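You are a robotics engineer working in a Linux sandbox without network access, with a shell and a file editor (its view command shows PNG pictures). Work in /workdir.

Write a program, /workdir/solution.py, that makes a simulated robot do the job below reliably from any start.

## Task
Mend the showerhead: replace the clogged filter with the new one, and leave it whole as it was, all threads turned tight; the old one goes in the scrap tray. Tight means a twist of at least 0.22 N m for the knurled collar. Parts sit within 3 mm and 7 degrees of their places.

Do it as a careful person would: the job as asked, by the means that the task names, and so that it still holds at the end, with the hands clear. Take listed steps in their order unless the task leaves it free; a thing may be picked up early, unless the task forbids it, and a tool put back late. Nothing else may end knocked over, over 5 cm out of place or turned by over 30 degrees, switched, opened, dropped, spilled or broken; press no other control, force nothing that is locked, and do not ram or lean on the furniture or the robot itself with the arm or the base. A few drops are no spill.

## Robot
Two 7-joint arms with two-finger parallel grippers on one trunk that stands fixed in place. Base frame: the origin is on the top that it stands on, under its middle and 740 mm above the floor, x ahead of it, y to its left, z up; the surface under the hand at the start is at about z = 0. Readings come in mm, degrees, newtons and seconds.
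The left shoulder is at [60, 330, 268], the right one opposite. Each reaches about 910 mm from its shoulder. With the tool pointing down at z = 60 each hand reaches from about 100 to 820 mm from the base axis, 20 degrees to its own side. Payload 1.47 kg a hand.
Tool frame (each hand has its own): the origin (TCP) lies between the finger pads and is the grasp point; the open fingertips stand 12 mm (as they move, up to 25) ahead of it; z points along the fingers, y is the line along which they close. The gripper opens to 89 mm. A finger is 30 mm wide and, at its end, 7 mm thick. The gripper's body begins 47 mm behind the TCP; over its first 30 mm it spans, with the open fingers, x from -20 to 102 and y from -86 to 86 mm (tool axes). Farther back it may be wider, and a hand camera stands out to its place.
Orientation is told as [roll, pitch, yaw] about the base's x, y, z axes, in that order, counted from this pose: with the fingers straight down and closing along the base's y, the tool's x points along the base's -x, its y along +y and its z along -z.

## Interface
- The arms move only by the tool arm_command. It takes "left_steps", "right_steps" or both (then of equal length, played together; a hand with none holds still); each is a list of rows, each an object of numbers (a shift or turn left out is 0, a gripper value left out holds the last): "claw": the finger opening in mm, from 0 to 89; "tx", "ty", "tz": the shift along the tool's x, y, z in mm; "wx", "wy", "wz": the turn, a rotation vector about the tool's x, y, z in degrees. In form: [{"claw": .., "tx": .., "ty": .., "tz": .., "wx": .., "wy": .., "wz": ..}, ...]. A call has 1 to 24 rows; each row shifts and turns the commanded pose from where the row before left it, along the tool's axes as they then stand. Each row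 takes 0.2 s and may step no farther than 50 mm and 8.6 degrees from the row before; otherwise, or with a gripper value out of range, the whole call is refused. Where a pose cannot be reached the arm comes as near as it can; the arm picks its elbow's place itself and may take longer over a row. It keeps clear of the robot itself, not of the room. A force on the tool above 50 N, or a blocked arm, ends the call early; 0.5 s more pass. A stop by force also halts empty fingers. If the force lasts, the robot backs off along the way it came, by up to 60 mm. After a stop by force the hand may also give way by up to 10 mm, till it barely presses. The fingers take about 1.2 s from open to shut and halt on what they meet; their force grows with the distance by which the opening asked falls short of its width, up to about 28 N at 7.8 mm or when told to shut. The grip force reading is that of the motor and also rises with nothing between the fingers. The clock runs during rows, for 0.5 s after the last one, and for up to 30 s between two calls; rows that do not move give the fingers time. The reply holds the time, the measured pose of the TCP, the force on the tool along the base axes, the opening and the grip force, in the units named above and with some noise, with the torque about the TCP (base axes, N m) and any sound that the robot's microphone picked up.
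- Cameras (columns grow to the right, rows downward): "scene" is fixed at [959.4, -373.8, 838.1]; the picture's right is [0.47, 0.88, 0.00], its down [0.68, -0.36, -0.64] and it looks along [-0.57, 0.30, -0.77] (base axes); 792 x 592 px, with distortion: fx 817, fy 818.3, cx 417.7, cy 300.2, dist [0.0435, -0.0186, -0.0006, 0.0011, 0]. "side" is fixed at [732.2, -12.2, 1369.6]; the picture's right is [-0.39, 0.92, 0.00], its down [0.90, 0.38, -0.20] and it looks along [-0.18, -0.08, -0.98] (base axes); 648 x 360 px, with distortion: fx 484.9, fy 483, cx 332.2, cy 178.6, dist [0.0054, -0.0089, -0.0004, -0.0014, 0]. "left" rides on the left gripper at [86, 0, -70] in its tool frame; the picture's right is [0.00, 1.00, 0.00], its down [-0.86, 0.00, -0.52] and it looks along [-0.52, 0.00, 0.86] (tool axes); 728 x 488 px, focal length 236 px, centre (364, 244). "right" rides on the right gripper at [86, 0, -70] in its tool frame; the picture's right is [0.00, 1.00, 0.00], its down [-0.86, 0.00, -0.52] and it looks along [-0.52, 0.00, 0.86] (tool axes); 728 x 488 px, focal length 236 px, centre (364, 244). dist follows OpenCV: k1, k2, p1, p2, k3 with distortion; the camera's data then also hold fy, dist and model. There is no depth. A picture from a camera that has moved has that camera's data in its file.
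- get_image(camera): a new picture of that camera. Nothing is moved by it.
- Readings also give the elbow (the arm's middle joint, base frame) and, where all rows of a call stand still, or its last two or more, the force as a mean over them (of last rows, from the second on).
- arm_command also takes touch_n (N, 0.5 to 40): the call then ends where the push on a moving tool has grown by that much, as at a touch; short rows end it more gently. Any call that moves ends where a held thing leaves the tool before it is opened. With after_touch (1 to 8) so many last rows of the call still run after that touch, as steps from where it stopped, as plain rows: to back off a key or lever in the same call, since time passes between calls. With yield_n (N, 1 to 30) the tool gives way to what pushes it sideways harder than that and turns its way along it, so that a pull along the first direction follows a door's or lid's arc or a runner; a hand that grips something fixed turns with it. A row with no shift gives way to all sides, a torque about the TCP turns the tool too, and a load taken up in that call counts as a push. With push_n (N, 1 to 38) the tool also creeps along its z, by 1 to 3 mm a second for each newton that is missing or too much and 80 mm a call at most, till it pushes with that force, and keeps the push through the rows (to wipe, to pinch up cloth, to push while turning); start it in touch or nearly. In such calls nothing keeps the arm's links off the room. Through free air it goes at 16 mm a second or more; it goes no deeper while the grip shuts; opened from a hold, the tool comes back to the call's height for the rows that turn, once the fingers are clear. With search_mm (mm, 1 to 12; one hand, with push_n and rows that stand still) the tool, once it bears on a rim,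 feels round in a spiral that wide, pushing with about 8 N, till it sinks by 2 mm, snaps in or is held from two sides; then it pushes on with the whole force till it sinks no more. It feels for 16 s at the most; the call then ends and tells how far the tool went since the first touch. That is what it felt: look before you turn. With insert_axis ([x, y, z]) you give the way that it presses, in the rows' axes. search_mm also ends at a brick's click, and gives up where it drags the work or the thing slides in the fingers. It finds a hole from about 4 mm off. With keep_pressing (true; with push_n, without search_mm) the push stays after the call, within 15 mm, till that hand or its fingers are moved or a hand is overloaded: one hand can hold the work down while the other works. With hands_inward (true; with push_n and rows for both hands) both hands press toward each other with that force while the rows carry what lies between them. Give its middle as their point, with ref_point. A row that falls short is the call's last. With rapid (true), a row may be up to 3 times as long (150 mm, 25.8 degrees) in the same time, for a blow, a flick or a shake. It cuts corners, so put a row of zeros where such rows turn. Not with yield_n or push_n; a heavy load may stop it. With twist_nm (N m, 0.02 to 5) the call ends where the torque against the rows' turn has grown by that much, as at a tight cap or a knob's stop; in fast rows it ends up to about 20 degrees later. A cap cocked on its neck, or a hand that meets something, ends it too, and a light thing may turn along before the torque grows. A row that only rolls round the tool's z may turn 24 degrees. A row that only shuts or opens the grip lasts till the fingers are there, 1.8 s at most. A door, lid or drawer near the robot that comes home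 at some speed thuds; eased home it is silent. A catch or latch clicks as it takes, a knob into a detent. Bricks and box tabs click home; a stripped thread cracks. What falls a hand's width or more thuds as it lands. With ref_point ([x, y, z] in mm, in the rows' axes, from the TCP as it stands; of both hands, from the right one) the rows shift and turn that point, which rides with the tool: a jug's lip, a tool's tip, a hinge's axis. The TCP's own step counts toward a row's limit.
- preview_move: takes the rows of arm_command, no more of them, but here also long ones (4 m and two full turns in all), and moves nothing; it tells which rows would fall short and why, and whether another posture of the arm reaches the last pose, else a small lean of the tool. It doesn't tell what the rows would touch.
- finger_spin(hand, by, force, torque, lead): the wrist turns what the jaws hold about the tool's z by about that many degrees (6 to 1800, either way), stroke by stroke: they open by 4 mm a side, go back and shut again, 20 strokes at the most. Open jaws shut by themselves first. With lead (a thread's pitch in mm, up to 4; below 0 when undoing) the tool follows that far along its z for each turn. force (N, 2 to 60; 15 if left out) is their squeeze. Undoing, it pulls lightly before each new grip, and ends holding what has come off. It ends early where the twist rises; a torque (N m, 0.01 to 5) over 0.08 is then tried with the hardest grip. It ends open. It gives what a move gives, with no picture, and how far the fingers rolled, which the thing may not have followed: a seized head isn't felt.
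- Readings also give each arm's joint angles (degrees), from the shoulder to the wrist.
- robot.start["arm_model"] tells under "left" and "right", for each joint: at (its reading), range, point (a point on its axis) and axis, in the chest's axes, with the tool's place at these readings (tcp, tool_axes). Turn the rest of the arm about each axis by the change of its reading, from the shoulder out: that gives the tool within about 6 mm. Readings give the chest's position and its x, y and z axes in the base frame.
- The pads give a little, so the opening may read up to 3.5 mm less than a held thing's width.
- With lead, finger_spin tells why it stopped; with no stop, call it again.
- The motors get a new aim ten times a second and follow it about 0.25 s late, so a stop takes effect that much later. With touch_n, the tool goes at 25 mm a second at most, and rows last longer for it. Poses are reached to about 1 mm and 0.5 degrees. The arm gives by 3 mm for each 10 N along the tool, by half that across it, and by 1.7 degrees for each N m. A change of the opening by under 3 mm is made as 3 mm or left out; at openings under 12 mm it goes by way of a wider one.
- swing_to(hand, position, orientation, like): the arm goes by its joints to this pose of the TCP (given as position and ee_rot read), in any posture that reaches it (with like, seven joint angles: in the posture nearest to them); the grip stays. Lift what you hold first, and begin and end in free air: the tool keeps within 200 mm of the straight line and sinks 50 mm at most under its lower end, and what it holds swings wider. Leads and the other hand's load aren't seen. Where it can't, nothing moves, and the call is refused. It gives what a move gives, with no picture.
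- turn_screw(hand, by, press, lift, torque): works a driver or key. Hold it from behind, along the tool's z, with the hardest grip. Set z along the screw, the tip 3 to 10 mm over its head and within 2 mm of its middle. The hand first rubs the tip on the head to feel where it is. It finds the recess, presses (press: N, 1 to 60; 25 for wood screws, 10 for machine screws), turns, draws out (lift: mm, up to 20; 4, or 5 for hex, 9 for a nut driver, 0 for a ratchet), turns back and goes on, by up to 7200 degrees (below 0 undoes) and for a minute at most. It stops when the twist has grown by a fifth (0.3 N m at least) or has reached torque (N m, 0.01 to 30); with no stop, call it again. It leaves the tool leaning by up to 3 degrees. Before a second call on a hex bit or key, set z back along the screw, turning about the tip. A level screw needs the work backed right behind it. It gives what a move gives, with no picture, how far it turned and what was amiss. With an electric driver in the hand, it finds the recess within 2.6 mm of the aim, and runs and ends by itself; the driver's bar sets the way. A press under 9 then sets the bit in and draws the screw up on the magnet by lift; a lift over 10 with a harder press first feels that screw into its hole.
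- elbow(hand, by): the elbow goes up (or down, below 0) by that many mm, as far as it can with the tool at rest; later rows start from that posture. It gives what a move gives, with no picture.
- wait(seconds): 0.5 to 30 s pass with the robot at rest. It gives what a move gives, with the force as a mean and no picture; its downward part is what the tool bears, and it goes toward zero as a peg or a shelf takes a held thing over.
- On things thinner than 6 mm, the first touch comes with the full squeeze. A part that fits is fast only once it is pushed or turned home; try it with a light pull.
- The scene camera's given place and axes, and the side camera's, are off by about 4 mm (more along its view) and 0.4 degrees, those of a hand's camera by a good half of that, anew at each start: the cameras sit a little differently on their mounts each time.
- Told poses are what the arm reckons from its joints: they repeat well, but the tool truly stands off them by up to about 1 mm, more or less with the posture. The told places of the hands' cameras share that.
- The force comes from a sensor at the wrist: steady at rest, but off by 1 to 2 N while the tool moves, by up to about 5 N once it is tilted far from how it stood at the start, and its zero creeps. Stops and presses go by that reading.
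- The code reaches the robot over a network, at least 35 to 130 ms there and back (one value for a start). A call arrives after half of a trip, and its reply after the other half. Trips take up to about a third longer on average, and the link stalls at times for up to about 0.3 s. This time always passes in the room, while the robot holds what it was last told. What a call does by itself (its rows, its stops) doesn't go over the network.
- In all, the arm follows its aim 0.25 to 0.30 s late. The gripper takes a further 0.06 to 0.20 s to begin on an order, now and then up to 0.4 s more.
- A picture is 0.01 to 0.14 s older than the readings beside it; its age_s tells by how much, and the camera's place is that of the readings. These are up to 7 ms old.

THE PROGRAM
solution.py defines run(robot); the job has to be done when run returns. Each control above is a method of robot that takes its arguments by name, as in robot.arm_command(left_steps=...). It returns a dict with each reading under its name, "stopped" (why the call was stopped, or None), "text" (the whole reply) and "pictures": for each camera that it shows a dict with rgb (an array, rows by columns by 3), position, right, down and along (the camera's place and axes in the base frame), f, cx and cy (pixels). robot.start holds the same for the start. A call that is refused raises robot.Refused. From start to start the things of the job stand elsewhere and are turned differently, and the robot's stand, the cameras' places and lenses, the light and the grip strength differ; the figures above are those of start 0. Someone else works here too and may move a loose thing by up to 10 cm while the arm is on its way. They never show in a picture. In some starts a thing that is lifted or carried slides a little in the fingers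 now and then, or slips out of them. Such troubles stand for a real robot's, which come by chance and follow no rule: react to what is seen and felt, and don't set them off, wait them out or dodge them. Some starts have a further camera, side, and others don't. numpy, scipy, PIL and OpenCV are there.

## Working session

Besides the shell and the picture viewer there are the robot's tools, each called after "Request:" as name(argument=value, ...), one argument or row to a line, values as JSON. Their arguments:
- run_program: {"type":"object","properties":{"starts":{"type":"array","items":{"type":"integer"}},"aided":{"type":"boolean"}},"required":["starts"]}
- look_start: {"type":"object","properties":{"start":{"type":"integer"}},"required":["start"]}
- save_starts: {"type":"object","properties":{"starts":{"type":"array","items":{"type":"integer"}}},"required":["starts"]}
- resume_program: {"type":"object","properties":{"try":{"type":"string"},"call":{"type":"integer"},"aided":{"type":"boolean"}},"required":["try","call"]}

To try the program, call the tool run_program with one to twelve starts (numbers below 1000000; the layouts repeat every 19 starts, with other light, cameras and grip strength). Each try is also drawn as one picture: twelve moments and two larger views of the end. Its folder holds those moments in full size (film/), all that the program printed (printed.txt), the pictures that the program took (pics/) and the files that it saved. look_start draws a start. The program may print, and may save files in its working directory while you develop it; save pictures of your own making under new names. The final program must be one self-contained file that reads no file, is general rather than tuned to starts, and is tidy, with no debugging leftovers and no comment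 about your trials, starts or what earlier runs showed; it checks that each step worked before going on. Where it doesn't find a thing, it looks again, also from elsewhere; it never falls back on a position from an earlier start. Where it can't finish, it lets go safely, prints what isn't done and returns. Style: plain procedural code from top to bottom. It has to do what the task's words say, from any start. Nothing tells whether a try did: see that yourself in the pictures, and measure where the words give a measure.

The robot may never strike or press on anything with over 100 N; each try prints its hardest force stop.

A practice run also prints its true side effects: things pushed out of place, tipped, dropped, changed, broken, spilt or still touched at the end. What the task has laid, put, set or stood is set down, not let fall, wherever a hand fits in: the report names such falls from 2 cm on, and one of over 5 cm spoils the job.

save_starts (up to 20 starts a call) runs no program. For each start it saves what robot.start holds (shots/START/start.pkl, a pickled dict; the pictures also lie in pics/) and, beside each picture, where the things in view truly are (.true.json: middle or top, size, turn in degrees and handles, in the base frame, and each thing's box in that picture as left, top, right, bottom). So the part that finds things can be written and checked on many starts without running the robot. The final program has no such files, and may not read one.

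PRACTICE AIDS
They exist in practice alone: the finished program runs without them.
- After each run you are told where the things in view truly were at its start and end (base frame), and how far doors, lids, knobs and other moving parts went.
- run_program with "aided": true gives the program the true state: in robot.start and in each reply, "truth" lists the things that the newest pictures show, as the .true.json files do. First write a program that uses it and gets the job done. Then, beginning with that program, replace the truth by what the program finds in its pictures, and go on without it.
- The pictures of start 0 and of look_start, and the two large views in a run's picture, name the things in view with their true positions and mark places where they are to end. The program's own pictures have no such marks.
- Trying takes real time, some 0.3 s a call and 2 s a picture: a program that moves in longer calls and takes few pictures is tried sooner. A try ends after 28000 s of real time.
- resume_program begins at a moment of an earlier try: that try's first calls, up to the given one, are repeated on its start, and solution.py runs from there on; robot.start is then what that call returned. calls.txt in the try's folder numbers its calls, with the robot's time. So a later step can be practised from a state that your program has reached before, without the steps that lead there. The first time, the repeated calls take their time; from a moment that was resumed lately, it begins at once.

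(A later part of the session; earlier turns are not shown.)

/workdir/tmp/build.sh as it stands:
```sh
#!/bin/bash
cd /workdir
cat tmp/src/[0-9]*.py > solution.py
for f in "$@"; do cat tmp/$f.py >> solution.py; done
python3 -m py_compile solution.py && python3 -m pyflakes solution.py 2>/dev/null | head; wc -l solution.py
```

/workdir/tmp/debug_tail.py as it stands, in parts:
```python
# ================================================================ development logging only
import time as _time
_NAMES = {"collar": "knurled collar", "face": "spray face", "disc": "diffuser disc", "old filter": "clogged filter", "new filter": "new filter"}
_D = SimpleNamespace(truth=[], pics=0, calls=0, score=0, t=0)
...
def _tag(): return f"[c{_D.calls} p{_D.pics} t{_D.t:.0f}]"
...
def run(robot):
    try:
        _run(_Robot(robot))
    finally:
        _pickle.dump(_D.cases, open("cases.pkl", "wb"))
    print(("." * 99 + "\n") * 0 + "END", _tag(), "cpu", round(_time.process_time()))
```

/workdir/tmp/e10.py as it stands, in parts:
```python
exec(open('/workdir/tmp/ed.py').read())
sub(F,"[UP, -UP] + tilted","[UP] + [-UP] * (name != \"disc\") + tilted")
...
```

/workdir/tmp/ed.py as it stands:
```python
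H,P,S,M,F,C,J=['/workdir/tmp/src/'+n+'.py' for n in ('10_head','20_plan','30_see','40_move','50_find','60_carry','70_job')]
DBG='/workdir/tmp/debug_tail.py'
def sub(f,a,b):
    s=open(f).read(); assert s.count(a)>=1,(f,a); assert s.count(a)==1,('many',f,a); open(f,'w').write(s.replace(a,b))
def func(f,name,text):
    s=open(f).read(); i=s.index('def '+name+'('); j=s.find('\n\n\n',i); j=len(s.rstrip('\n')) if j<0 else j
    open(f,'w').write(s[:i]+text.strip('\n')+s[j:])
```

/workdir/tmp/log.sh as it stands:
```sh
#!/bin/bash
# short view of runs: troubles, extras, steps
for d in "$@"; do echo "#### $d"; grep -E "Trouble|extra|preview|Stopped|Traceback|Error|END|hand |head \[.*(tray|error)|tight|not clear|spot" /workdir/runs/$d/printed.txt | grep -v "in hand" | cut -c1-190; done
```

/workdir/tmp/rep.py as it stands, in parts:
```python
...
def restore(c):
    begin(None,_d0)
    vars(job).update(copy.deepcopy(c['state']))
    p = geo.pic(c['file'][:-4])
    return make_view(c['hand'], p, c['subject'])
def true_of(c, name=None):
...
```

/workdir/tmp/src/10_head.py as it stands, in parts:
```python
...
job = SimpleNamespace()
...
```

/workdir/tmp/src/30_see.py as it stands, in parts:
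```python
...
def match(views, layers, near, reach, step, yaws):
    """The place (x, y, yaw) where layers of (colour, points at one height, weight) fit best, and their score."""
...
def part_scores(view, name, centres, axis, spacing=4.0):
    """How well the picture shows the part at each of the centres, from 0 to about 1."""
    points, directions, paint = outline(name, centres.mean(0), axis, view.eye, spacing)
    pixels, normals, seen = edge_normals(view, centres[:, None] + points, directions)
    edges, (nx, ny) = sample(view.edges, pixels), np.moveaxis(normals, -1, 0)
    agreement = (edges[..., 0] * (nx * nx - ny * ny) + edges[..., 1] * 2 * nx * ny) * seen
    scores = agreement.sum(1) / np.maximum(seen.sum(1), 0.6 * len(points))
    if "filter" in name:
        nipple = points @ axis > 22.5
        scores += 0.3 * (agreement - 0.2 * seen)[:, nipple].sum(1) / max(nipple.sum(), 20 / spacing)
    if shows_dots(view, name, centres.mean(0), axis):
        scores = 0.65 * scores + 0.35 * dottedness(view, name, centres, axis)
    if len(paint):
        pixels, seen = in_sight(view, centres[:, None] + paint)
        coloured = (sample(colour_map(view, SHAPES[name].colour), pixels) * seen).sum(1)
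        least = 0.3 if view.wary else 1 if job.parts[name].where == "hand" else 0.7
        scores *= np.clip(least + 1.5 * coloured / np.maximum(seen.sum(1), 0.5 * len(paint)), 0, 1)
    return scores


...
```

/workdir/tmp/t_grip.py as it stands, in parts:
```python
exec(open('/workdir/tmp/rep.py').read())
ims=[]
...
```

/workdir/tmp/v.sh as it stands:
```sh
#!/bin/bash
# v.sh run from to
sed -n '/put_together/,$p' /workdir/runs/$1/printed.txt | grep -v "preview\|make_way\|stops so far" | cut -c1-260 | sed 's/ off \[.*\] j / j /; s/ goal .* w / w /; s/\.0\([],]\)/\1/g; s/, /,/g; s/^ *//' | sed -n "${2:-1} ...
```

```bash
cd /workdir; python3 - <<'EOF'
exec(open('/workdir/tmp/ed.py').read())
sub(S,'''    if "filter" in name:
        nipple''','''    if "filter" in name and job.parts[name].where != "hand":
        nipple''')
sub('/workdir/tmp/rep.py',"    p = geo.pic(c['file'][:-4])\n    return make_view","    for q in job.parts.values(): vars(q).setdefault('by_ends',False); vars(q).setdefault('searches',0)\n    p = geo.pic(c['file'][:-4])\n    return make_view")
EOF
cat tmp/t_grip.py; python3 tmp/t_grip.py 030_start0 028_start17 028_start18 028_start2 027_start13 027_start16 2>&1 | tail -30
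```

```text
exec(open('/workdir/tmp/rep.py').read())
ims=[]
_bf=best_fit; sc=[]
def best_fit(*a,**k):
    r=_bf(*a,**k); sc.append(round(float(r[0]),2)); return r
for run in sys.argv[1:]:
    for c in cases(run):
        n=c['subject']
        if c['state']['parts'][n].where!='hand': continue
        v=restore(c); sc.clear(); t0=time.time()
        ok=check_grip(n,v); ce,ax=part_pose(n); t=true_of(c)
        err=(ce-t['centre']); tilt=angle_between(ax,UP)
        bad=np.linalg.norm(err)>2.2 or abs(tilt-t['tilt'])>3 or not ok
        print(run,c['pic'],n,ok,sc,err.round(1),round(tilt,1),t['tilt'],round(time.time()-t0,1),'BAD' if bad else '')
        if bad or sc[0]<0.6: ims.append(crop(v,n,ce,ax,f"{run[-7:]} {c['pic']} {sc}",half=70,sc=3))
if ims: sheet(ims[:12],3,'tmp/a.png')
028_start2 22 face True [0.83, 0.83] [-0.9 -0.3 -0. ] 0.4 0 2.3 
028_start2 29 disc True [0.86, 0.85] [-0.6  0.1  0.4] 0.1 0 1.7 
028_start2 32 old filter True [0.66, 0.66] [-2.  -0.7 -0.2] 0.1 0 1.4 
028_start2 46 new filter True [0.61, 0.62] [-1.  -0.1 -0.4] 0.1 0 1.4 
028_start2 47 new filter True [0.63, 0.63] [-1.6 -0.5  0.2] 0.1 0 1.4 
028_start2 48 new filter True [0.62, 0.62] [-1.2 -0.6 -0.3] 0.1 0 1.3 
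028_start2 52 disc True [0.85, 0.84] [-0.7 -0.4 -0.7] 0.0 1 1.4 
028_start2 65 face True [0.81, 0.81] [-0.7 -1.  -0. ] 89.9 90 1.3 
028_start2 69 face True [0.73, 0.92] [-0.7 -0.4 -0.5] 5.6 7 2.9 
028_start2 78 face True [0.82, 0.78] [-0.8  0.6 -0.8] 90.1 90 1.3 
028_start2 82 face True [0.96, 0.96] [-0.5 -0.2 -0.4] 0.0 0 1.7 
028_start2 86 face True [0.87, 0.87] [-0.8  0.5 -0.5] 0.1 0 1.7 
028_start2 91 collar True [0.75, 0.75] [-0.5 -0.  -0.3] 0.2 0 1.5 
027_start13 14 collar True [0.83, 0.83] [-0.6  0.6  0.4] 0.1 0 1.3 
027_start13 17 face True [0.84, 0.84] [-0.2 -0.4  0.5] 0.2 0 1.7 
027_start13 20 disc True [0.87, 0.86] [-0.2  0.4  0.5] 0.2 0 1.3 
027_start13 23 old filter True [0.67, 0.67] [-1.  -1.1 -0. ] 0.3 1 1.2 
027_start13 47 new filter True [0.6, 0.61] [-0.8  1.  -1.9] 0.1 3 1.4 BAD
027_start13 52 new filter True [0.67, 0.67] [-0.1 -1.3  0.3] 0.4 0 1.3 
027_start13 67 disc True [0.92, 0.92] [-0.5  0.1  0.9] 0.2 6 1.4 BAD
027_start13 71 disc True [0.81, 0.81] [-0.7 -0.   0.1] 0.2 1 1.5 
027_start13 83 face True [0.73, 0.73] [-0.2  0.3 -0.2] 0.2 0 1.7 
027_start13 95 collar True [0.84, 0.84] [-0.4  0.8  0.5] 89.9 90 1.5 
027_start13 99 collar True [0.76, 0.77] [-0.7  0.8  1. ] 0.1 1 1.5 
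027_start13 103 collar True [0.77, 0.76] [-0.5 -0.1 -0. ] 0.2 0 1.4 
027_start16 14 collar True [0.84, 0.81] [0.2 0.4 0.6] 0.2 0 1.4 
027_start16 17 face True [0.85, 0.85] [ 0.4 -0.2 -0.2] 0.3 0 2.1 
027_start16 20 disc True [0.85, 0.84] [ 0.   0.1 -0.2] 0.1 0 2.3 
027_start16 23 old filter True [0.68, 0.68] [-0.6 -0.2 -1.6] 25.3 25 1.3 
027_start16 35 new filter True [0.38, 0.43] [-1.2 -0.1  7.8] 5.2 179 1.9 BAD
```

```bash
cd /workdir; python3 - <<'EOF'
exec(open('/workdir/tmp/ed.py').read())
sub(DBG,"import time as _time\n","""import time as _time, builtins as _bi
_LOG = []
def print(*a):
    _LOG.append(" ".join(map(str, a)))
    if str(a[0]).startswith(("Stopped", "The ", "END")): _bi.print(*a)
""")
sub(DBG,"""    finally:
        _pickle.dump(_D.cases, open("cases.pkl", "wb"))
    print(("." * 99 + "\\n") * 0 + "END", _tag(), "cpu", round(_time.process_time()))""","""    finally:
        print("END", _tag(), "cpu", round(_time.process_time()))
        _pickle.dump(_D.cases, open("cases.pkl", "wb"))
        open("log.txt", "w").write("\\n".join(_LOG) + "\\n")""")
EOF
sed -i 's/printed.txt/log.txt/' tmp/s.sh tmp/v.sh tmp/log.sh
cat > tmp/s.sh <<'EOF'
#!/bin/bash
# slips and troubles only
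for d in "$@"; do echo "#### $d"; grep -E "Trouble|TEST|LOSE|Stopped|Traceback|Error|END|not clear|spot|stopped|hardest" /workdir/runs/$d/log.txt | grep -v "Trouble: the .* \(slipped\|is not where\|was not between\|cannot be taken\)" | awk '!/hardest/ || !seen[$0]++' | awk '/^TEST/{print; skip=1; next} skip&&/slipped/{skip=0; next} {skip=0; print}' | sed 's/\.0\([],]\)/\1/g; s/, /,/g; s/^ *//; s/ p[0-9]* t[0-9]*\]/]/; s/is not where it was expected/absent/; s/out of the fingers//; s/ yaw .*//; s/ w 0.0//' | cut -c1-130; done
EOF
cat > tmp/w.sh <<'EOF'
#!/bin/bash
# w.sh run fromcall tocall
awk -v a=$2 -v b=$3 '{ if (match($0,/\[c[0-9]+/)) c=substr($0,RSTART+2,RLENGTH-2)+0; if (c>=a && c<=b) print }' /workdir/runs/$1/log.txt | grep -v "stops so far" | sed 's/ off \[.*\] j / j /; s/ goal .* w / w /; s/\.0\([],]\)/\1/g; s/, /,/g; s/^ *//' | cut -c1-${4:-170}
EOF
chmod +x tmp/w.sh; tmp/build.sh debug_tail slip_tail
```

```text
1738 solution.py
```

Request:
run_program(
  starts=[22,24,26,20,23,25],
  aided=true,
)

```text
start 22: the program ran to its end; ended at 580 s after 303 calls; force stops 0; side effects: none; picture: runs/031_start22/film.png
truly, at the start (base frame, mm): new filter middle [134.0, -16.0, 30.0], turned 70.0 degrees; spray face middle [225.0, 100.0, 96.0], turned -90.0 degrees; knurled collar middle [225.0, 100.0, 79.0], turned -90.0 degrees; scrap tray top [191.0, -160.0, 4.0], turned -115.0 degrees; leaflet middle [507.0, 205.0, 133.0], turned -97.0 degrees; tape measure middle [595.0, -180.0, 33.0], turned -3.0 degrees; scrap tray middle [191.0, -160.0, 14.0], turned -115.0 degrees
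truly, at the end (base frame, mm): new filter middle [226.0, 101.0, 74.0], turned 70.0 degrees; diffuser disc middle [225.0, 101.0, 102.0], turned -90.0 degrees; spray face middle [225.0, 100.0, 96.0], turned -86.0 degrees; knurled collar middle [225.0, 100.0, 79.0], turned 13.0 degrees; clogged filter middle [193.0, -161.0, 34.0], turned -90.0 degrees; scrap tray top [191.0, -160.0, 4.0], turned -115.0 degrees; leaflet middle [507.0, 205.0, 133.0], turned -97.0 degrees; scrap tray middle [191.0, -160.0, 14.0], turned -115.0 degrees; tape measure middle [595.0, -180.0, 33.0], turned -3.0 degrees
The collar is tightened with 0.64 N m.
The new filter is in, the showerhead is whole and tight, and the clogged filter is in the scrap tray.
END [c303 p51 t580] cpu 87

start 24: the program ran to its end; ended at 669 s after 383 calls; force stops 0; side effects: none; picture: runs/031_start24/film.png
truly, at the start (base frame, mm): new filter middle [147.0, 178.0, 30.0], turned -47.0 degrees; spray face middle [225.0, -100.0, 96.0], turned -90.0 degrees; knurled collar middle [225.0, -100.0, 79.0], turned -90.0 degrees; scrap tray top [254.0, -310.0, 4.0], turned -88.0 degrees; leaflet middle [548.0, -103.0, 133.0], turned -82.0 degrees; scrap tray middle [254.0, -310.0, 14.0], turned -88.0 degrees; tape measure middle [595.0, -380.0, 33.0], turned -3.0 degrees
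truly, at the end (base frame, mm): new filter middle [225.0, -101.0, 74.0], turned -47.0 degrees; diffuser disc middle [226.0, -100.0, 102.0], turned -86.0 degrees; spray face middle [225.0, -101.0, 96.0], turned -89.0 degrees; knurled collar middle [225.0, -100.0, 79.0], turned 23.0 degrees; clogged filter middle [258.0, -309.0, 34.0], turned -129.0 degrees; scrap tray top [254.0, -310.0, 4.0], turned -88.0 degrees; leaflet middle [548.0, -103.0, 133.0], turned -82.0 degrees; tape measure middle [595.0, -380.0, 33.0], turned -3.0 degrees; scrap tray middle [254.0, -310.0, 14.0], turned -88.0 degrees
The collar is tightened with 0.62 N m.
The new filter is in, the showerhead is whole and tight, and the clogged filter is in the scrap tray.
END [c383 p73 t669] cpu 123

start 26: the program ran to its end; ended at 724 s after 414 calls; force stops 0; side effects: none; picture: runs/031_start26/film.png
truly, at the start (base frame, mm): new filter middle [227.0, -132.0, 30.0], turned -139.0 degrees; spray face middle [500.0, -75.0, 96.0], turned 0.0 degrees; knurled collar middle [500.0, -75.0, 79.0], turned 0.0 degrees; scrap tray top [696.0, -61.0, 4.0], turned 12.0 degrees; leaflet middle [394.0, 130.0, 133.0], turned -1.0 degrees; scrap tray middle [696.0, -61.0, 14.0], turned 12.0 degrees
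truly, at the end (base frame, mm): new filter middle [500.0, -74.0, 74.0], turned -135.0 degrees; diffuser disc middle [500.0, -74.0, 102.0], turned 1.0 degrees; spray face middle [500.0, -75.0, 96.0], turned -1.0 degrees; knurled collar middle [500.0, -75.0, 79.0], turned 111.0 degrees; clogged filter middle [699.0, -56.0, 34.0], turned -3.0 degrees; scrap tray top [696.0, -61.0, 4.0], turned 12.0 degrees; leaflet middle [394.0, 130.0, 133.0], turned -1.0 degrees; scrap tray middle [696.0, -61.0, 14.0], turned 12.0 degrees
The collar is tightened with 0.44 N m.
The new filter is in, the showerhead is whole and tight, and the clogged filter is in the scrap tray.
END [c414 p79 t724] cpu 131

start 20: the program ran to its end; ended at 656 s after 351 calls; force stops 0; side effects: none; picture: runs/031_start20/film.png
truly, at the start (base frame, mm): new filter middle [209.0, -17.0, 30.0], turned 151.0 degrees; spray face middle [275.0, -250.0, 96.0], turned -90.0 degrees; knurled collar middle [275.0, -250.0, 79.0], turned -90.0 degrees; scrap tray top [257.0, -485.0, 4.0], turned -116.0 degrees; leaflet middle [527.0, -234.0, 133.0], turned -87.0 degrees; scrap tray middle [257.0, -485.0, 14.0], turned -116.0 degrees; tape measure middle [645.0, -530.0, 33.0], turned -3.0 degrees; small spray bottle trigger middle [695.0, -761.0, 180.0], turned to -0.0 degrees (shut 0.0, open 20.0)
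truly, at the end (base frame, mm): spray face middle [275.0, -251.0, 96.0], turned -95.0 degrees; knurled collar middle [275.0, -250.0, 79.0], turned 21.0 degrees; clogged filter middle [267.0, -467.0, 34.0], turned -90.0 degrees; scrap tray top [257.0, -485.0, 4.0], turned -116.0 degrees; leaflet middle [527.0, -234.0, 133.0], turned -87.0 degrees
truly, parts that move: small spray bottle trigger turns from 0 (shut) to 20 (open) degrees: -0 at the start, -0 to -0 on the way, -0 at the end
The collar is tightened with 0.49 N m.
The new filter is in, the showerhead is whole and tight, and the clogged filter is in the scrap tray.
END [c351 p67 t656] cpu 119

start 23: the program ran to its end; ended at 649 s after 348 calls; force stops 0; side effects: none; picture: runs/031_start23/film.png
truly, at the start (base frame, mm): new filter middle [191.0, 242.0, 30.0], turned -161.0 degrees; spray face middle [225.0, 50.0, 96.0], turned -90.0 degrees; knurled collar middle [225.0, 50.0, 79.0], turned -90.0 degrees; scrap tray top [156.0, -106.0, 4.0], turned -72.0 degrees; leaflet middle [488.0, 50.0, 133.0], turned -86.0 degrees; scrap tray middle [156.0, -106.0, 14.0], turned -72.0 degrees
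truly, at the end (base frame, mm): spray face middle [225.0, 49.0, 96.0], turned -88.0 degrees; knurled collar middle [225.0, 50.0, 79.0], turned 2.0 degrees; clogged filter middle [156.0, -107.0, 34.0], turned -90.0 degrees; scrap tray top [156.0, -106.0, 4.0], turned -72.0 degrees; leaflet middle [488.0, 50.0, 133.0], turned -86.0 degrees; tape measure middle [595.0, -230.0, 33.0], turned -3.0 degrees
The collar is tightened with 0.47 N m.
The new filter is in, the showerhead is whole and tight, and the clogged filter is in the scrap tray.
END [c348 p65 t649] cpu 111

start 25: the program ran to its end; ended at 659 s after 356 calls; force stops 0; side effects: none; picture: runs/031_start25/film.png
truly, at the start (base frame, mm): new filter middle [221.0, 326.0, 30.0], turned -173.0 degrees; spray face middle [175.0, 0.0, 96.0], turned -90.0 degrees; knurled collar middle [175.0, 0.0, 79.0], turned -90.0 degrees; scrap tray top [91.0, -195.0, 4.0], turned -107.0 degrees; leaflet middle [463.0, 129.0, 133.0], turned -75.0 degrees; tape measure middle [545.0, -280.0, 33.0], turned -3.0 degrees; scrap tray middle [91.0, -195.0, 14.0], turned -107.0 degrees
truly, at the end (base frame, mm): spray face middle [175.0, 0.0, 96.0], turned -88.0 degrees; knurled collar middle [175.0, 0.0, 79.0], turned 24.0 degrees; clogged filter middle [95.0, -174.0, 34.0], turned 34.0 degrees; scrap tray top [91.0, -195.0, 4.0], turned -107.0 degrees; leaflet middle [463.0, 129.0, 133.0], turned -75.0 degrees; tape measure middle [545.0, -280.0, 33.0], turned -3.0 degrees; small spray bottle trigger middle [596.0, -511.0, 180.0], turned to -0.0 degrees (shut 0.0, open 20.0)
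truly, parts that move: small spray bottle trigger turns from 0 (shut) to 20 (open) degrees: -0 at the start, -0 to -0 on the way, -0 at the end
The collar is tightened with 0.55 N m.
The new filter is in, the showerhead is whole and tight, and the clogged filter is in the scrap tray.
END [c356 p61 t659] cpu 112
```

```bash
cd /workdir; tmp/s.sh 031_start22 031_start24 031_start26 031_start20 031_start23 031_start25 | grep -v "^spot \[c1[0-9]\]"; for s in 20 23 25; do grep "sight.* head " runs/031_start$s/log.txt | tail -6 | awk '{print $5,$6}' | tr '\n' ';'; grep "sight.*disc.* head " runs/031_start$s/log.txt | tail -1 | cut -c1-170; done
```

```text
#### 031_start22
Trouble: the face has slid in the fingers.
TEST SLIP [c104] face [273,-20,90] pitch -2
LOSE [c111] face absent [0.13,0.22] [225.3,100.2,96.2] TRUE [269,-13,15] tilt 0
spot [c115] face 0.53 ([269,-11,15.2],[-0,-0,-1])
END [c303] cpu 87
#### 031_start24
TEST SLIP [c83] collar [346,-100,27] pitch 0 w 53.6
Trouble: the left arm was held up: the held thing left the tool.
LOSE [c86] collar slipped  [] [345.5,-100.6,50.8] TRUE [344,-100,85] tilt 0
LOSE [c92] collar absent [0.39,0.43] [225,-99.7,85] TRUE [342,-100,10] tilt 0
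spot [c96] collar 0.63 ([342,-97,10.2],[0,0,1])
TEST SLIP [c111] face [225,-98,120] pitch 0
TEST SLIP [c153] disc [105,-100,47] pitch 0
LOSE [c161] disc absent [0.13,0.29] [225,-99.7,101.5] TRUE [105,-100,5] tilt 0
spot [c165] disc 0.5 ([106,-99,4.5],[0,0,1])
TEST SLIP [c182] old filter [245,-224,147] pitch 0
LOSE [c189] old filter absent [0.11,0.37] [225,-99.7,74] TRUE [230,-195,30] tilt 0
spot [c193] old filter 0.63 ([229,-191,30],[0,0,1])
LOSE [c213] old filter slipped  [] [243.9,-250.7,157.4] TRUE [230,-195,30] tilt 0
spot [c217] old filter 0.55 ([247,-218,30],[0,0,1])
END [c383] cpu 123
#### 031_start26
TEST SLIP [c101] face [379,-51,40] pitch 0
LOSE [c109] face absent [0.15,0.21] [499.5,-74.8,96.2] TRUE [384,-53,15] tilt 0
spot [c113] face 0.46 ([388,-48,15.2],[-0,-0,-1])
Trouble: the old filter has slid in the fingers.
TEST SLIP [c190] new filter [500,-74,119] pitch 0
Trouble: the new filter did not go in.
TEST SLIP [c238] new filter [500,-75,109] pitch 0 w 34.1
Trouble: the right arm was held up: the held thing left the tool.
LOSE [c260] disc was not between the jaws [] [548.2,-194.9,4.5] TRUE [602,-189,5] tilt 0
LOSE [c266] disc absent [0.09,0.21] [499.5,-74.8,101.5] TRUE [602,-189,5] tilt 0
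spot [c270] disc 0.61 ([603,-188,4.5],[0,0,1])
TEST SLIP [c287] disc [601,-188,42] pitch 0
spot [c294] disc 0.58 ([616,-175,4.5],[0,0,1])
END [c414] cpu 131
#### 031_start20
TEST SLIP [c100] face [323,-131,58] pitch 0
LOSE [c108] face absent [0.18,0.17] [274.7,-250.1,96.2] TRUE [322,-130,15] tilt 0
spot [c112] face 0.58 ([330,-129,15.2],[0,0,1])
TEST SLIP [c213] face [323,-130,77] pitch 0
LOSE [c220] face absent [0.13,0.21] [274.7,-250.1,96.2] TRUE [322,-129,15] tilt 0
spot [c224] face 0.59 ([327,-126,15.2],[-0,-0,-1])
TEST SLIP [c266] collar [186,-164,102] pitch 0
LOSE [c273] collar absent [0.34,0.47] [274.7,-250.1,85] TRUE [181,-174,10] tilt 0
spot [c277] collar 0.52 ([189,-173,10.2],[0,0,1])
END [c351] cpu 119
#### 031_start23
TEST SLIP [c101] face [297,170,40] pitch 0
LOSE [c109] face absent [0.18,0.21] [224.8,50.1,96.2] TRUE [297,171,15] tilt 0
spot [c113] face 0.5 ([557,190,23.6],[0.99,0,-0.1])
LOSE [c119] face absent [0.14,0.19] [224.8,50.1,96.2] TRUE [297,171,15] tilt 0
spot [c127] face 0.72 ([296,172,15.2],[-0,-0,-1])
TEST SLIP [c261] collar [297,-70,61] pitch 0
LOSE [c269] collar absent [0.29,0.41] [224.8,50.1,85] TRUE [293,-62,10] tilt 0
spot [c273] collar 0.6 ([293,-56,10.2],[0,0,1])
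END [c348] cpu 111
#### 031_start25
LOSE [c81] collar slipped  [] [285.6,-0.3,94.2] TRUE [175,0,79] tilt 0
LOSE [c86] collar absent [0.34,0.46] [175.1,0,85] TRUE [260,1,10] tilt 0
spot [c90] collar 0.68 ([254,-1,10.2],[0,0,1])
TEST SLIP [c127] disc [175,-1,132] pitch 0
LOSE [c270] collar slipped  [] [260.2,0.4,66.4] TRUE [260,1,10] tilt 0
LOSE [c276] collar absent [0.31,0.4] [175.1,0,85] TRUE [261,1,10] tilt 0
spot [c280] collar 0.65 ([259,2,10.2],[0,0,1])
END [c356] cpu 112
new filter;disc left;disc left;face left;face left;collar left;   sight [c246 p52 t443] disc left [0.91] head [275.8, -251.0, 101.5] [0.0, -0.0, 1.0] TRUE [276.0, -251.0, 102.0] tilt 0 yaw -90.0
new filter;disc left;disc left;face left;face left;collar left;   sight [c243 p50 t441] disc left [0.9] head [225.7, 48.8, 101.5] [0.0, -0.0, 1.0] TRUE [226.0, 49.0, 102.0] tilt 0 yaw -90.0
new filter;disc left;disc left;face left;face left;collar left;   sight [c247 p46 t439] disc left [0.88] head [176.3, -1.6, 101.5] [0.0, -0.0, 1.0] TRUE [176.0, -1.0, 102.0] tilt 0 yaw -86.0
```

```bash
cd /workdir; tmp/w.sh 031_start26 186 262 160
```

```text
travel [c186 p37 t337] right [461,-97,191,0,-0,-150] j [18,1,13,122,-0,57,0] elb 1
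grip  [c188 p38 t338] new filter [0.62,0.62] in hand [-0.3,0.1,33.3] -0.0 change [-0.1,0,0] -> [460.6,-97.6,157.4] TRUE [462,-97,158] tilt 0 yaw -139.0
TEST SLIP [c190 p38 t344] new filter [500,-74,119] pitch 0 w 0.0
LOSE [c192 p38 t348] new filter slipped out of the fingers [] [499.9,-74.1,118.6] TRUE [462,-97,158] tilt 0 yaw -139.0
Trouble: the new filter slipped out of the fingers.
travel [c195 p38 t351] right [499,-75,153,0,0,200] j [19,12,12,115,-3,53,12] elb 11
sight [c197 p39 t352] new filter right [0.12,0.9] head [494.3,-81.7,96] [-0.1,-0.21,0.97] TRUE [497,-80,98] tilt 14 yaw -128.0
travel [c200 p39 t358] right [494,-82,169,0,0,-150] j [18,10,12,116,-2,55,2] elb 10
sight [c202 p40 t359] new filter right [0.38,0.82] head [494.3,-81.6,95.1] [-0.09,-0.21,0.97] TRUE [497,-80,98] tilt 14 yaw -128.0
move [c204 p40 t363] False [493.6,-81.7,127.2,0,0,-150.2] w 54.3 
travel [c208 p40 t369] right [465,-95,190,0,-11,-150] j [18,11,13,109,-2,72,2] elb 10
grip  [c210 p41 t370] new filter [0.35,0.36] in hand [0.6,0,32.1] -10.7 change [0,0,0] -> [460.1,-97.3,157.5] TRUE [463,-95,160] tilt 5 yaw -128.0
travel [c212 p41 t375] right [648,-192,137,0,-11,-150] j [10,40,6,74,-7,76,-12] elb 11
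grip  [c214 p42 t376] new filter [0.46,0.42] in hand [0.2,1.5,31] -10.7 change [-0.4,1.5,-1] -> [644.3,-196,105.6] TRUE [647,-193,107] tilt 5 yaw -128.0
move [c216 p42 t382] True [648.6,-191.7,60.1,-0.1,-10.7,-150.2] w 35.1 [644.5,-195.7,29.6]
sight [c219 p43 t385] new filter right [0.8] table [646.1,-193.1,30] [-0.01,-0,1] TRUE [647,-193,30] tilt 0 yaw -128.0
Trouble: the new filter did not go in.
travel [c223 p43 t391] right [646,-193,103,0,0,-150] j [7,33,7,93,-5,55,-14] elb 15
sight [c225 p44 t392] new filter right [0.83] table [646.6,-192.8,29.9] [-0,-0,1] TRUE [647,-193,30] tilt 0 yaw -128.0
move [c227 p44 t396] False [647,-192.4,63.2,-0.3,0.1,-150.1] w 53.6 
sight [c229 p45 t398] new filter right [0.77] table [646.2,-193.4,29.9] [0,0,1] TRUE [647,-193,30] tilt 0 yaw -128.0
travel [c233 p45 t405] right [461,-97,191,0,0,-150] j [15,1,15,122,-0,57,0] elb 1
grip  [c235 p46 t406] new filter [0.64,0.64] in hand [-1.4,0.2,33.5] 0.2 change [-0.2,0.2,0.2] -> [459.9,-97.4,157.7] TRUE [461,-97,158] tilt 0 yaw -128.0
TEST SLIP [c238 p46 t413] new filter [500,-75,109] pitch 0 w 34.1
Trouble: the right arm was held up: the held thing left the tool.
travel [c241 p46 t417] right [462,-96,191,0,0,-150] j [15,1,15,122,-0,57,0] elb 2
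grip  [c243 p47 t418] new filter [0.65,0.65] in hand [-1.4,0.2,34.2] 0.2 change [0,0,0.8] -> [461,-97.1,157.1] TRUE [462,-97,157] tilt 0 yaw -135.0
move [c245 p47 t427] True [500.1,-73.9,108.1,-0.3,0.2,-150.1] w 34.1 [499,-74.6,73.9]
sight [c248 p48 t430] new filter right [0.77,0.8] head [498.9,-74.5,73.9] [0,0,1] TRUE [500,-74,74] tilt 0 yaw -135.0
travel [c252 p48 t437] right [548,-195,97,0,0,-150] j [7,17,9,119,-3,44,-12] elb 11
sight [c254 p49 t438] disc right [0.94] table [548.2,-194.9,4.5] [-0,-0,1] TRUE [548,-195,5] tilt 0 yaw 0.0
move [c256 p49 t444] False [548.1,-195.4,25.1,-0.3,0.1,-150] w 53.6 
sight [c258 p50 t445] disc right [0.06] table [548.2,-194.9,4.5] [-0,-0,1] TRUE [602,-189,5] tilt 0 yaw -1.0
LOSE [c260 p50 t449] disc was not between the jaws [] [548.2,-194.9,4.5] TRUE [602,-189,5] tilt 0 yaw -1.0
Trouble: the disc was not between the jaws.
```

```bash
cd /workdir; wc -l tmp/src/*.py; cat tmp/build.sh; cat tmp/src/10_head.py tmp/src/20_plan.py
```

```text
  136 tmp/src/10_head.py
  228 tmp/src/20_plan.py
  389 tmp/src/30_see.py
  192 tmp/src/40_move.py
  202 tmp/src/50_find.py
  286 tmp/src/60_carry.py
  201 tmp/src/70_job.py
 1634 total
#!/bin/bash
cd /workdir
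cat tmp/src/[0-9]*.py > solution.py
for f in "$@"; do cat tmp/$f.py >> solution.py; done
python3 -m py_compile solution.py && python3 -m pyflakes solution.py 2>/dev/null | head; wc -l solution.py
"""Replace the showerhead's clogged filter. Lengths are in mm, angles in degrees, forces in N.

A pose is [x, y, z, roll, pitch, yaw] of the TCP in the base frame; a pitch above zero raises the hand's camera.
"""
from itertools import product
from types import SimpleNamespace

import cv2
import numpy as np
from scipy.optimize import least_squares
from scipy.spatial.transform import Rotation

UP = np.array([0.0, 0.0, 1.0])
TOOL_DOWN = np.diag([-1.0, 1.0, -1.0])
SHOULDER = {"left": np.array([60.0, 330.0, 268.0]), "right": np.array([60.0, -330.0, 268.0])}
OTHER = {"left": "right", "right": "left"}

# Maps of the table: corner, cell size and number of cells each way.
CORNER, CELL, CELLS = np.array([-900.0, -1100.0]), 4.0, 550
MARGINS = (3, 10, 22)
BLOCKED = 1000.0

# Colours as log(red / green) and log(blue / green) under a light that shows the mat in its own colour.
COLOURS = {"mat": (-0.23, -0.19), "grey": (0.0, 0.0), "wood": (0.21, -0.32), "blue": (-0.44, 0.43),
           "red": (1.0, -0.06), "cream": (0.05, -0.09), "orange": (0.47, -0.45), "brown": (0.14, -0.17)}

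# The parts are round, and their heights count from their middles. width: between the pads; grip: where the fingertips
# reach down to; solids: (bore, radius, from, to); rings: the edges that show, (radius, height); paint: rings of its colour;
# dots: radii of the circles of holes on its top. In the showerhead, its middle is at the height entry as it meets the
# part below it, and at the height seat when it is home; there it shows from the height bare on.
FILTER = dict(radius=18, height=60, width=35, grip=9, entry=111, seat=74, bare=9, dots=[],
              solids=[(0, 17.5, -30, 22), (0, 5, 22, 30)],
              rings=[(16.8, 22), (17.4, 14.8), (17.8, -22.4), (18, -30), (4, 29.3)],
              paint=[(11, 22), (17.8, 19), (17.8, -27), (2, 30), (5, 26)])
SHAPES = {
    "collar": SimpleNamespace(
        radius=29, height=20.5, width=57, grip=-7.5, entry=121.7, seat=79, bare=-11, colour=None, dots=[], paint=[],
        solids=[(26.2, 28.9, -10.2, 10.2), (22.5, 26.2, 8, 10.2)],
        rings=[(27.4, 10.2), (22.5, 10.2), (28.6, -9.9), (26.2, -10.2)]),
    "face": SimpleNamespace(
        radius=24.5, height=30.5, width=44, grip=-3.5, entry=121.3, seat=96.2, bare=-4, colour="grey",
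        dots=[5.05, 11.07, 17.06], paint=[(8, 15.2), (14, 15.2), (22, 8), (22, -4), (22, -15.2)],
        solids=[(0, 22.1, -11, 15.2), (0, 24.7, -15.2, -11)],
        rings=[(20.6, 14.9), (24.6, -10.9), (24.7, -14.8), (19, -15.2)]),
    "disc": SimpleNamespace(
        radius=18, height=9, width=35, grip=-3.5, entry=108.5, seat=101.5, bare=-5, colour="orange",
        dots=[12.7], paint=[(9, 4.5), (16.5, 4.5), (17.8, 0), (9, -4.5), (16.5, -4.5)],
        solids=[(0, 18, -4.5, 4.5)], rings=[(18, 4.2), (5.5, 3.5), (18, -4), (5.5, -3.5)]),
    "old filter": SimpleNamespace(colour="brown", **FILTER),
    "new filter": SimpleNamespace(colour="blue", **FILTER),
}
STACK = ("new filter", "disc", "face", "collar")
THREAD_START, THREAD_PITCH, STROKE_OPENING, TIGHT = 85, 2, 68, 0.4
PLATE_TOP, TRAY_FLOOR, TRAY_RIM, CLUTTER_TOP = 10, 4, 28, 265
SILL_TOP, WINDOW_DEPTH = 380, 70
LEAFLET_HALF_WIDTH, LEAFLET_HALF_DEPTH, LEAFLET_TOP, LEAFLET_SLOPE = 210, 96, 265, 1.73

job = SimpleNamespace()


class Trouble(Exception):
    """A step did not work, and may be tried again."""


class GiveUp(Exception):
    """The job cannot be finished."""


def unit(v):
    return v / np.maximum(np.linalg.norm(v, axis=-1, keepdims=True), 1e-9)


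def dot(a, b):
    return (a * b).sum(-1)


def heading(degrees):
    a = np.radians(degrees)
    return np.stack([np.cos(a), np.sin(a), 0 * a], -1)


def bearing(v):
    return np.degrees(np.arctan2(v[..., 1], v[..., 0]))


def wrapped(degrees):
    return (degrees + 180) % 360 - 180


def angle_between(a, b):
    return np.degrees(np.arccos(np.clip(dot(a, b), -1, 1)))


def turn(yaw):
    return Rotation.from_euler("z", yaw, degrees=True).as_matrix()


def tool_axes(pose):
    return Rotation.from_euler("xyz", np.asarray(pose)[..., 3:], degrees=True).as_matrix() @ TOOL_DOWN


def poses_at(points, pitch, yaw):
    return np.stack(np.broadcast_arrays(*np.atleast_2d(points).T, 0.0, pitch, yaw), -1)


def raised(pose, by):
    return pose + np.multiply.outer(by, [0, 0, 1, 0, 0, 0])


def ring(radius, z=0.0, count=16):
    return radius * heading(np.arange(count) * 360 / count) + z * UP


def spread(centre, reach, step, axes=np.eye(3)[:2]):
    """A square of points around a centre."""
    span = np.arange(-reach, reach + 0.1, step)
    return centre + np.stack(np.meshgrid(span, span), -1).reshape(-1, 2) @ axes


def frame_of(axis, toward):
    """Axes whose z is the given axis and whose x points as nearly as it can toward a direction."""
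    y = unit(np.cross(axis, toward + np.array([1e-4, 2e-4, 0])))
    return np.stack([np.cross(y, axis), y, axis], -1)


def body_points(name, axis, margin=0):
    """Points on the rims of a part, from its middle."""
    rims = [ring(radius + margin, z) for _, radius, *ends in SHAPES[name].solids for z in ends]
    return np.vstack(rims) @ frame_of(axis, UP).T


def support(name, axis):
    """How far a part reaches below its middle."""
    return -body_points(name, axis)[:, 2].min()


# ---------------------------------------------------------------- the robot's shape and the room around it

def fingertip(width):
    """How far the fingertips stand ahead of the TCP at this opening."""
    return np.sqrt(55 ** 2 - (width / 2 - 9) ** 2) - 30


def lowest_finger(pose, width):
    """The height of the fingers' lowest corner."""
    pitch = np.radians(pose[..., 4])
    return pose[..., 2] - fingertip(width) * np.cos(pitch) - 15 * abs(np.sin(pitch))


def clear_height(pose):
    """The height from which on a hand or its load passes over the parts near this pose."""
    return np.where(np.linalg.norm(pose[..., :2] - job.head[:2], axis=-1) < 105, 128.0, 75.0)


def hand_boxes(width):
    """The hand as boxes (low corner, high corner) in the tool's axes: four for the fingers, two for their links."""
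    half, end = width / 2, fingertip(width)
    boxes = []
    for x, inner, outer, back, front in ((15, half, half + 8, end - 18, end), (15, half, half + 14, end - 45, end - 18),
                                         (18, half * 0.8, max(58, half + 42), -90, end - 45)):
        boxes += [((-x, side * inner, back), (x, side * outer, front)) for side in (1, -1)]
    return boxes + [((-36, -58, -150), (36, 58, -55)), ((30, -16, -110), (104, 16, -58)),
                    ((-60, -22, -125), (-25, 22, -75)), ((-42, -42, -200), (42, 42, -150))]


def box_points(low, high, step=20):
    counts = [int(np.ceil(abs(b - a) / step)) + 1 for a, b in zip(low, high)]
    index = np.indices(counts).reshape(3, -1).T
    last = np.array(counts) - 1
    outside = ((index == 0) | (index == last)).any(1)
    return np.array(low) + index[outside] / last * (np.array(high) - low)


def ball_gaps(balls, others):
    """The distances between each of some balls (x, y, z, radius) and each of some others."""
    gaps = np.linalg.norm(balls[..., None, :3] - others[:, :3], axis=-1)
    return gaps - balls[..., None, 3] - others[:, 3]


def arm_model(hand, poses):
    """For poses reached with the elbow up: the arm's balls, and its leeway to the joints' limits and the columns.

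    The first ball is the elbow, the first five cover the upper arm, the next five the forearm, the rest the hand.
    """
    axes = tool_axes(poses)
    x, y, z = np.moveaxis(axes, -1, 0)
    centre = poses[:, :3] - 247 * z - SHOULDER[hand]
    wrist = centre
    for _ in range(5):
        out = unit(wrist * [1, 1, 0])
        across = np.cross(UP, out)
        span = np.linalg.norm(wrist, axis=1)
        fit = np.clip(span, 100, 648)
        upper = np.arctan2(dot(wrist, out), wrist[:, 2]) - np.arccos((fit ** 2 - 34716) / (595.4 * fit))
        fore = upper + np.arccos((fit ** 2 - 211967) / 209104) + np.radians(12.75)
        forearm = np.sin(fore)[:, None] * out + np.cos(fore)[:, None] * UP
        hinge = np.cross(forearm, z)
        bend = np.degrees(np.arctan2(dot(hinge, across), dot(forearm, z)))
        hinge = unit(hinge + 0.05 * across)
        offset = unit(np.cross(z, hinge))
        wrist = centre - 76 * offset
    elbow, side = 297.7 * (np.sin(upper)[:, None] * out + np.cos(upper)[:, None] * UP), np.sign(SHOULDER[hand][1])
    outer, hinge = side * across, side * hinge
    balls = [(elbow, 58), (elbow + 85 * outer, 52), (0.65 * elbow, 60), (0.3 * elbow - 75 * outer, 52), (-75 * outer, 58),
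             (wrist - 270 * forearm + 40 * outer, 68), (wrist - 190 * forearm, 55),
             (wrist - 100 * forearm + 45 * hinge, 52), (wrist + 55 * hinge, 55), (wrist - 25 * hinge, 55),
             (centre, 55), (centre + 80 * z, 52), (centre + 155 * z, 72), (centre + 220 * z, 62),
             (centre + 175 * z + 45 * y, 45), (centre + 175 * z - 45 * y, 45), (centre + 172 * z + 85 * x, 30)]
    balls = np.stack([np.c_[p + SHOULDER[hand], np.full(len(p), r)] for p, r in balls], 1)
    columns = [[*shoulder[:2], height, 62] for shoulder in SHOULDER.values() for height in (30, 80, 130, 180, 230)]
    columns = np.array(columns + [[*SHOULDER[OTHER[hand]][:2], 250, 105]])
    leeway = [(640 - span) / 2, (span - 140) / 2, (166 - angle_between(x, offset)) / 3, 2 * (bend - 4),
              165 - np.abs(bearing(out)), 120 - np.degrees(upper), (60 + np.degrees(upper)) / 3, dot(wrist, out) - 100,
              ball_gaps(balls[:, 10:], columns).min((1, 2)) / 2]
    return balls, np.min(leeway, axis=0)


def cell_of(points):
    return np.clip(np.rint((np.asarray(points)[..., :2] - CORNER) / CELL).astype(np.int32), 0, CELLS - 1)


def map_at(grid, points):
    cell = cell_of(points)
    return grid[cell[..., 0], cell[..., 1]]


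def cell_centres():
    return (CORNER + CELL * np.indices((CELLS, CELLS)).transpose(1, 2, 0)).astype(np.float32)


def grown(grid, by):
    size = 2 * int(np.ceil(by / CELL)) + 1
    return cv2.dilate(grid, cv2.getStructuringElement(cv2.MORPH_ELLIPSE, (size, size)))


def in_axes_of(place, points):
    """Coordinates of points along and across a thing that stands at place = (x, y, yaw)."""
    local = (points[..., :2] - place[:2]) @ turn(place[2])[:2, :2]
    return local[..., 0], local[..., 1]


def stand_heights():
    """Heights of the robot's own mast and columns."""
    x, y = cell_centres().transpose(2, 0, 1)
    heights = 70.0 * (np.hypot(x, y) < 47)
    heights[(x > -108) & (x < 70) & (abs(y) < 29)] = 116
    pole = (x < 22) & (x > -260) & (abs(y) < 23)
    heights[pole] = np.maximum(heights, 116 + (22 - x) / 0.26)[pole]
    for shoulder in SHOULDER.values():
        away = np.hypot(x - shoulder[0], y - shoulder[1])
        heights[(x > -45) & (x < 60) & (abs(y - shoulder[1]) < 30)] = 75
        heights[away < 65] = np.maximum(heights, 12)[away < 65]
        heights[away < 50] = 200
    return heights.astype(np.float32)


def set_room(heights):
    """Keeps the heights of what stands fixed, grown by each margin."""
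    job.room = {m: grown(np.where(heights > 0, heights + m, 0).astype(np.float32), m) for m in MARGINS + (55,)}


def height_map(margin, skip):
    """The room's heights with the showerhead, the tray and the loose parts put in, but for those in skip."""
    posts = []
    if job.head is not None and "head" not in skip:
        filled = any(part.where == "head" for part in job.parts.values())
        posts = [(job.head, 32, 112 if filled else 82)] + [(job.head, 65, PLATE_TOP)] * (margin > MARGINS[0])
    for name, part in job.parts.items():
        if part.where in ("table", "tray") and name not in skip:
            posts += [(centre, radius, top) for centre, radius, top in outline_posts(name, part)]
    heights = job.room[margin].copy()
    for centre, radius, top in posts:
        (i, j), n = cell_of(centre), int((radius + margin) / CELL) + 1
        patch = np.s_[max(i - n, 0):i + n + 1, max(j - n, 0):j + n + 1]
        inside = np.linalg.norm(job.cells[patch] - centre[:2], axis=-1) < radius + margin
        heights[patch] = np.maximum(heights[patch], inside * (top + margin))
    if job.tray is not None:
        (i, j), n = cell_of(job.tray), int((85 + margin) / CELL)
        patch = np.s_[max(i - n, 0):i + n + 1, max(j - n, 0):j + n + 1]
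        u, v = in_axes_of(job.tray, job.cells[patch])
        rim = abs(np.maximum(abs(u) - 63, abs(v) - 48)) < 2 + margin
        heights[patch] = np.maximum(heights[patch], rim * (TRAY_RIM + margin))
    return heights


def outline_posts(name, part):
    """Upright cylinders (middle, radius, top) that cover a part however it lies."""
    shape = SHAPES[name]
    upright = abs(part.axis[2])
    lying = np.sqrt(max(0, 1 - upright ** 2))
    top = part.centre[2] + upright * shape.height / 2 + lying * shape.radius
    reach = lying * max(shape.height / 2 - shape.radius / 2, 0) * unit(part.axis * [1, 1, 0])
    return [(part.centre + side * reach, shape.radius + 3 * lying, top) for side in (1, -1)]


def pose_costs(hand, poses, width, skip=(), load=None):
    """0 for poses with plenty of room, more for tight ones, BLOCKED for those that hit something or are out of reach."""
    poses = np.atleast_2d(poses)
    balls, leeway = arm_model(hand, poses)
    costs = np.where(leeway < 0, BLOCKED, np.clip(16 - leeway, 0, None) / 4)
    links = balls[:, 5:11]
    costs[(links[..., 2] < np.maximum(map_at(job.room[55], links), 75)).any(1)] = BLOCKED
    inside = map_at(job.inside, balls[:, 8:]).min(1)
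    costs += 3 * (inside < 30) + BLOCKED * (inside < -120)
    if job.wall is not None:
        over_sill = balls[..., 2] - balls[..., 3] > SILL_TOP
        gap = (job.wall[3] - balls[..., :3] @ job.wall[:3] - balls[..., 3] + WINDOW_DEPTH * over_sill).min(1)
        costs += np.clip(45 - gap, 0, None) / 4 + BLOCKED * (gap < 0)
    live = np.flatnonzero(costs < BLOCKED)
    boxes = [box_points(*box) for box in hand_boxes(width)] + ([load] if load is not None else [])
    fingers = sum(len(points) for points in boxes[:4])
    points = poses[live, None, :3] + np.vstack(boxes) @ tool_axes(poses[live]).transpose(0, 2, 1)
    cell, z = cell_of(points), points[..., 2]
    costs[live] += BLOCKED * ((z[:, :fingers] < -2).any(1) | (z[:, fingers:] < 5).any(1))
    for margin, cost in zip(MARGINS, (BLOCKED, 4, 1)):
        heights = height_map(margin, skip)[cell[..., 0], cell[..., 1]]
        costs[live] += cost * ((heights > 0) & (z < heights)).any(1)
    return np.minimum(costs, BLOCKED)


def arm_gaps(hand, poses, other_poses):
    """The least distance between this arm at any of the poses and the other arm, for each of its poses."""
    mine = arm_model(hand, np.atleast_2d(poses))[0].reshape(-1, 4)
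    return np.array([ball_gaps(balls, mine).min() for balls in arm_model(OTHER[hand], np.atleast_2d(other_poses))[0]])


def between(corners, step, degrees):
    """Poses along straight lines through the corners, the first one left out."""
    poses = []
    for a, b in zip(corners, corners[1:]):
        count = int(np.ceil(max(np.linalg.norm((b - a)[:3]) / step, np.linalg.norm((b - a)[3:]) / degrees, 1)))
        poses += [a + (b - a) * (i + 1) / count for i in range(count)]
    return np.array(poses)


def plan_routes(hand, goal, width, load=None, mind_other=False):
    """Clear ways from where the hand is to the goal, as lists of corner poses, the best first."""
    start, found = job.aim[hand], []
    turns = [t for t in wrapped(goal[5] - start[5]) + np.array([-360, 0, 360]) if abs(t) < 420]
    for scatter in (0, 120, 260, 400):
        for turning, lift, shape in product(turns, (0, 30, 70, 130, 200, 300), range(4)):
            end, top = np.r_[goal[:5], start[5] + turning], max(start[2], goal[2]) + lift
            a, b = raised(start, top - start[2]), raised(end, top - end[2])
            via = (a + b) / 2
            if scatter:
                via += job.dice.uniform(-1, 1, 6) * [scatter, scatter, 0, 0, 0, (abs(turning) + scatter / 3) / 2]
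                via[3:5] *= job.dice.integers(2)
            route = [start, *([a, via, b], [a, via], [via, b], [via])[shape], end]
            poses = between(route, 15, 8)
            if (arm_model(hand, poses[len(poses) // 6:])[1] < 0).any():
                continue
            costs = pose_costs(hand, poses, width, load=load)
            leaving = np.argmax(costs < BLOCKED)
            if leaving > 6 or (costs[leaving:] >= BLOCKED).any():
                continue
            if mind_other and arm_gaps(OTHER[hand], job.aim[OTHER[hand]], poses[3:]).min(initial=99) < 10:
                continue
            found.append((len(costs) + 2 * costs[leaving:].sum() + 20 * leaving, costs[leaving:].max(), route))
        found.sort(key=lambda item: item[0])
        if found and (found[0][1] < 4 or scatter):
            break
    return [route for _, _, route in found]
```

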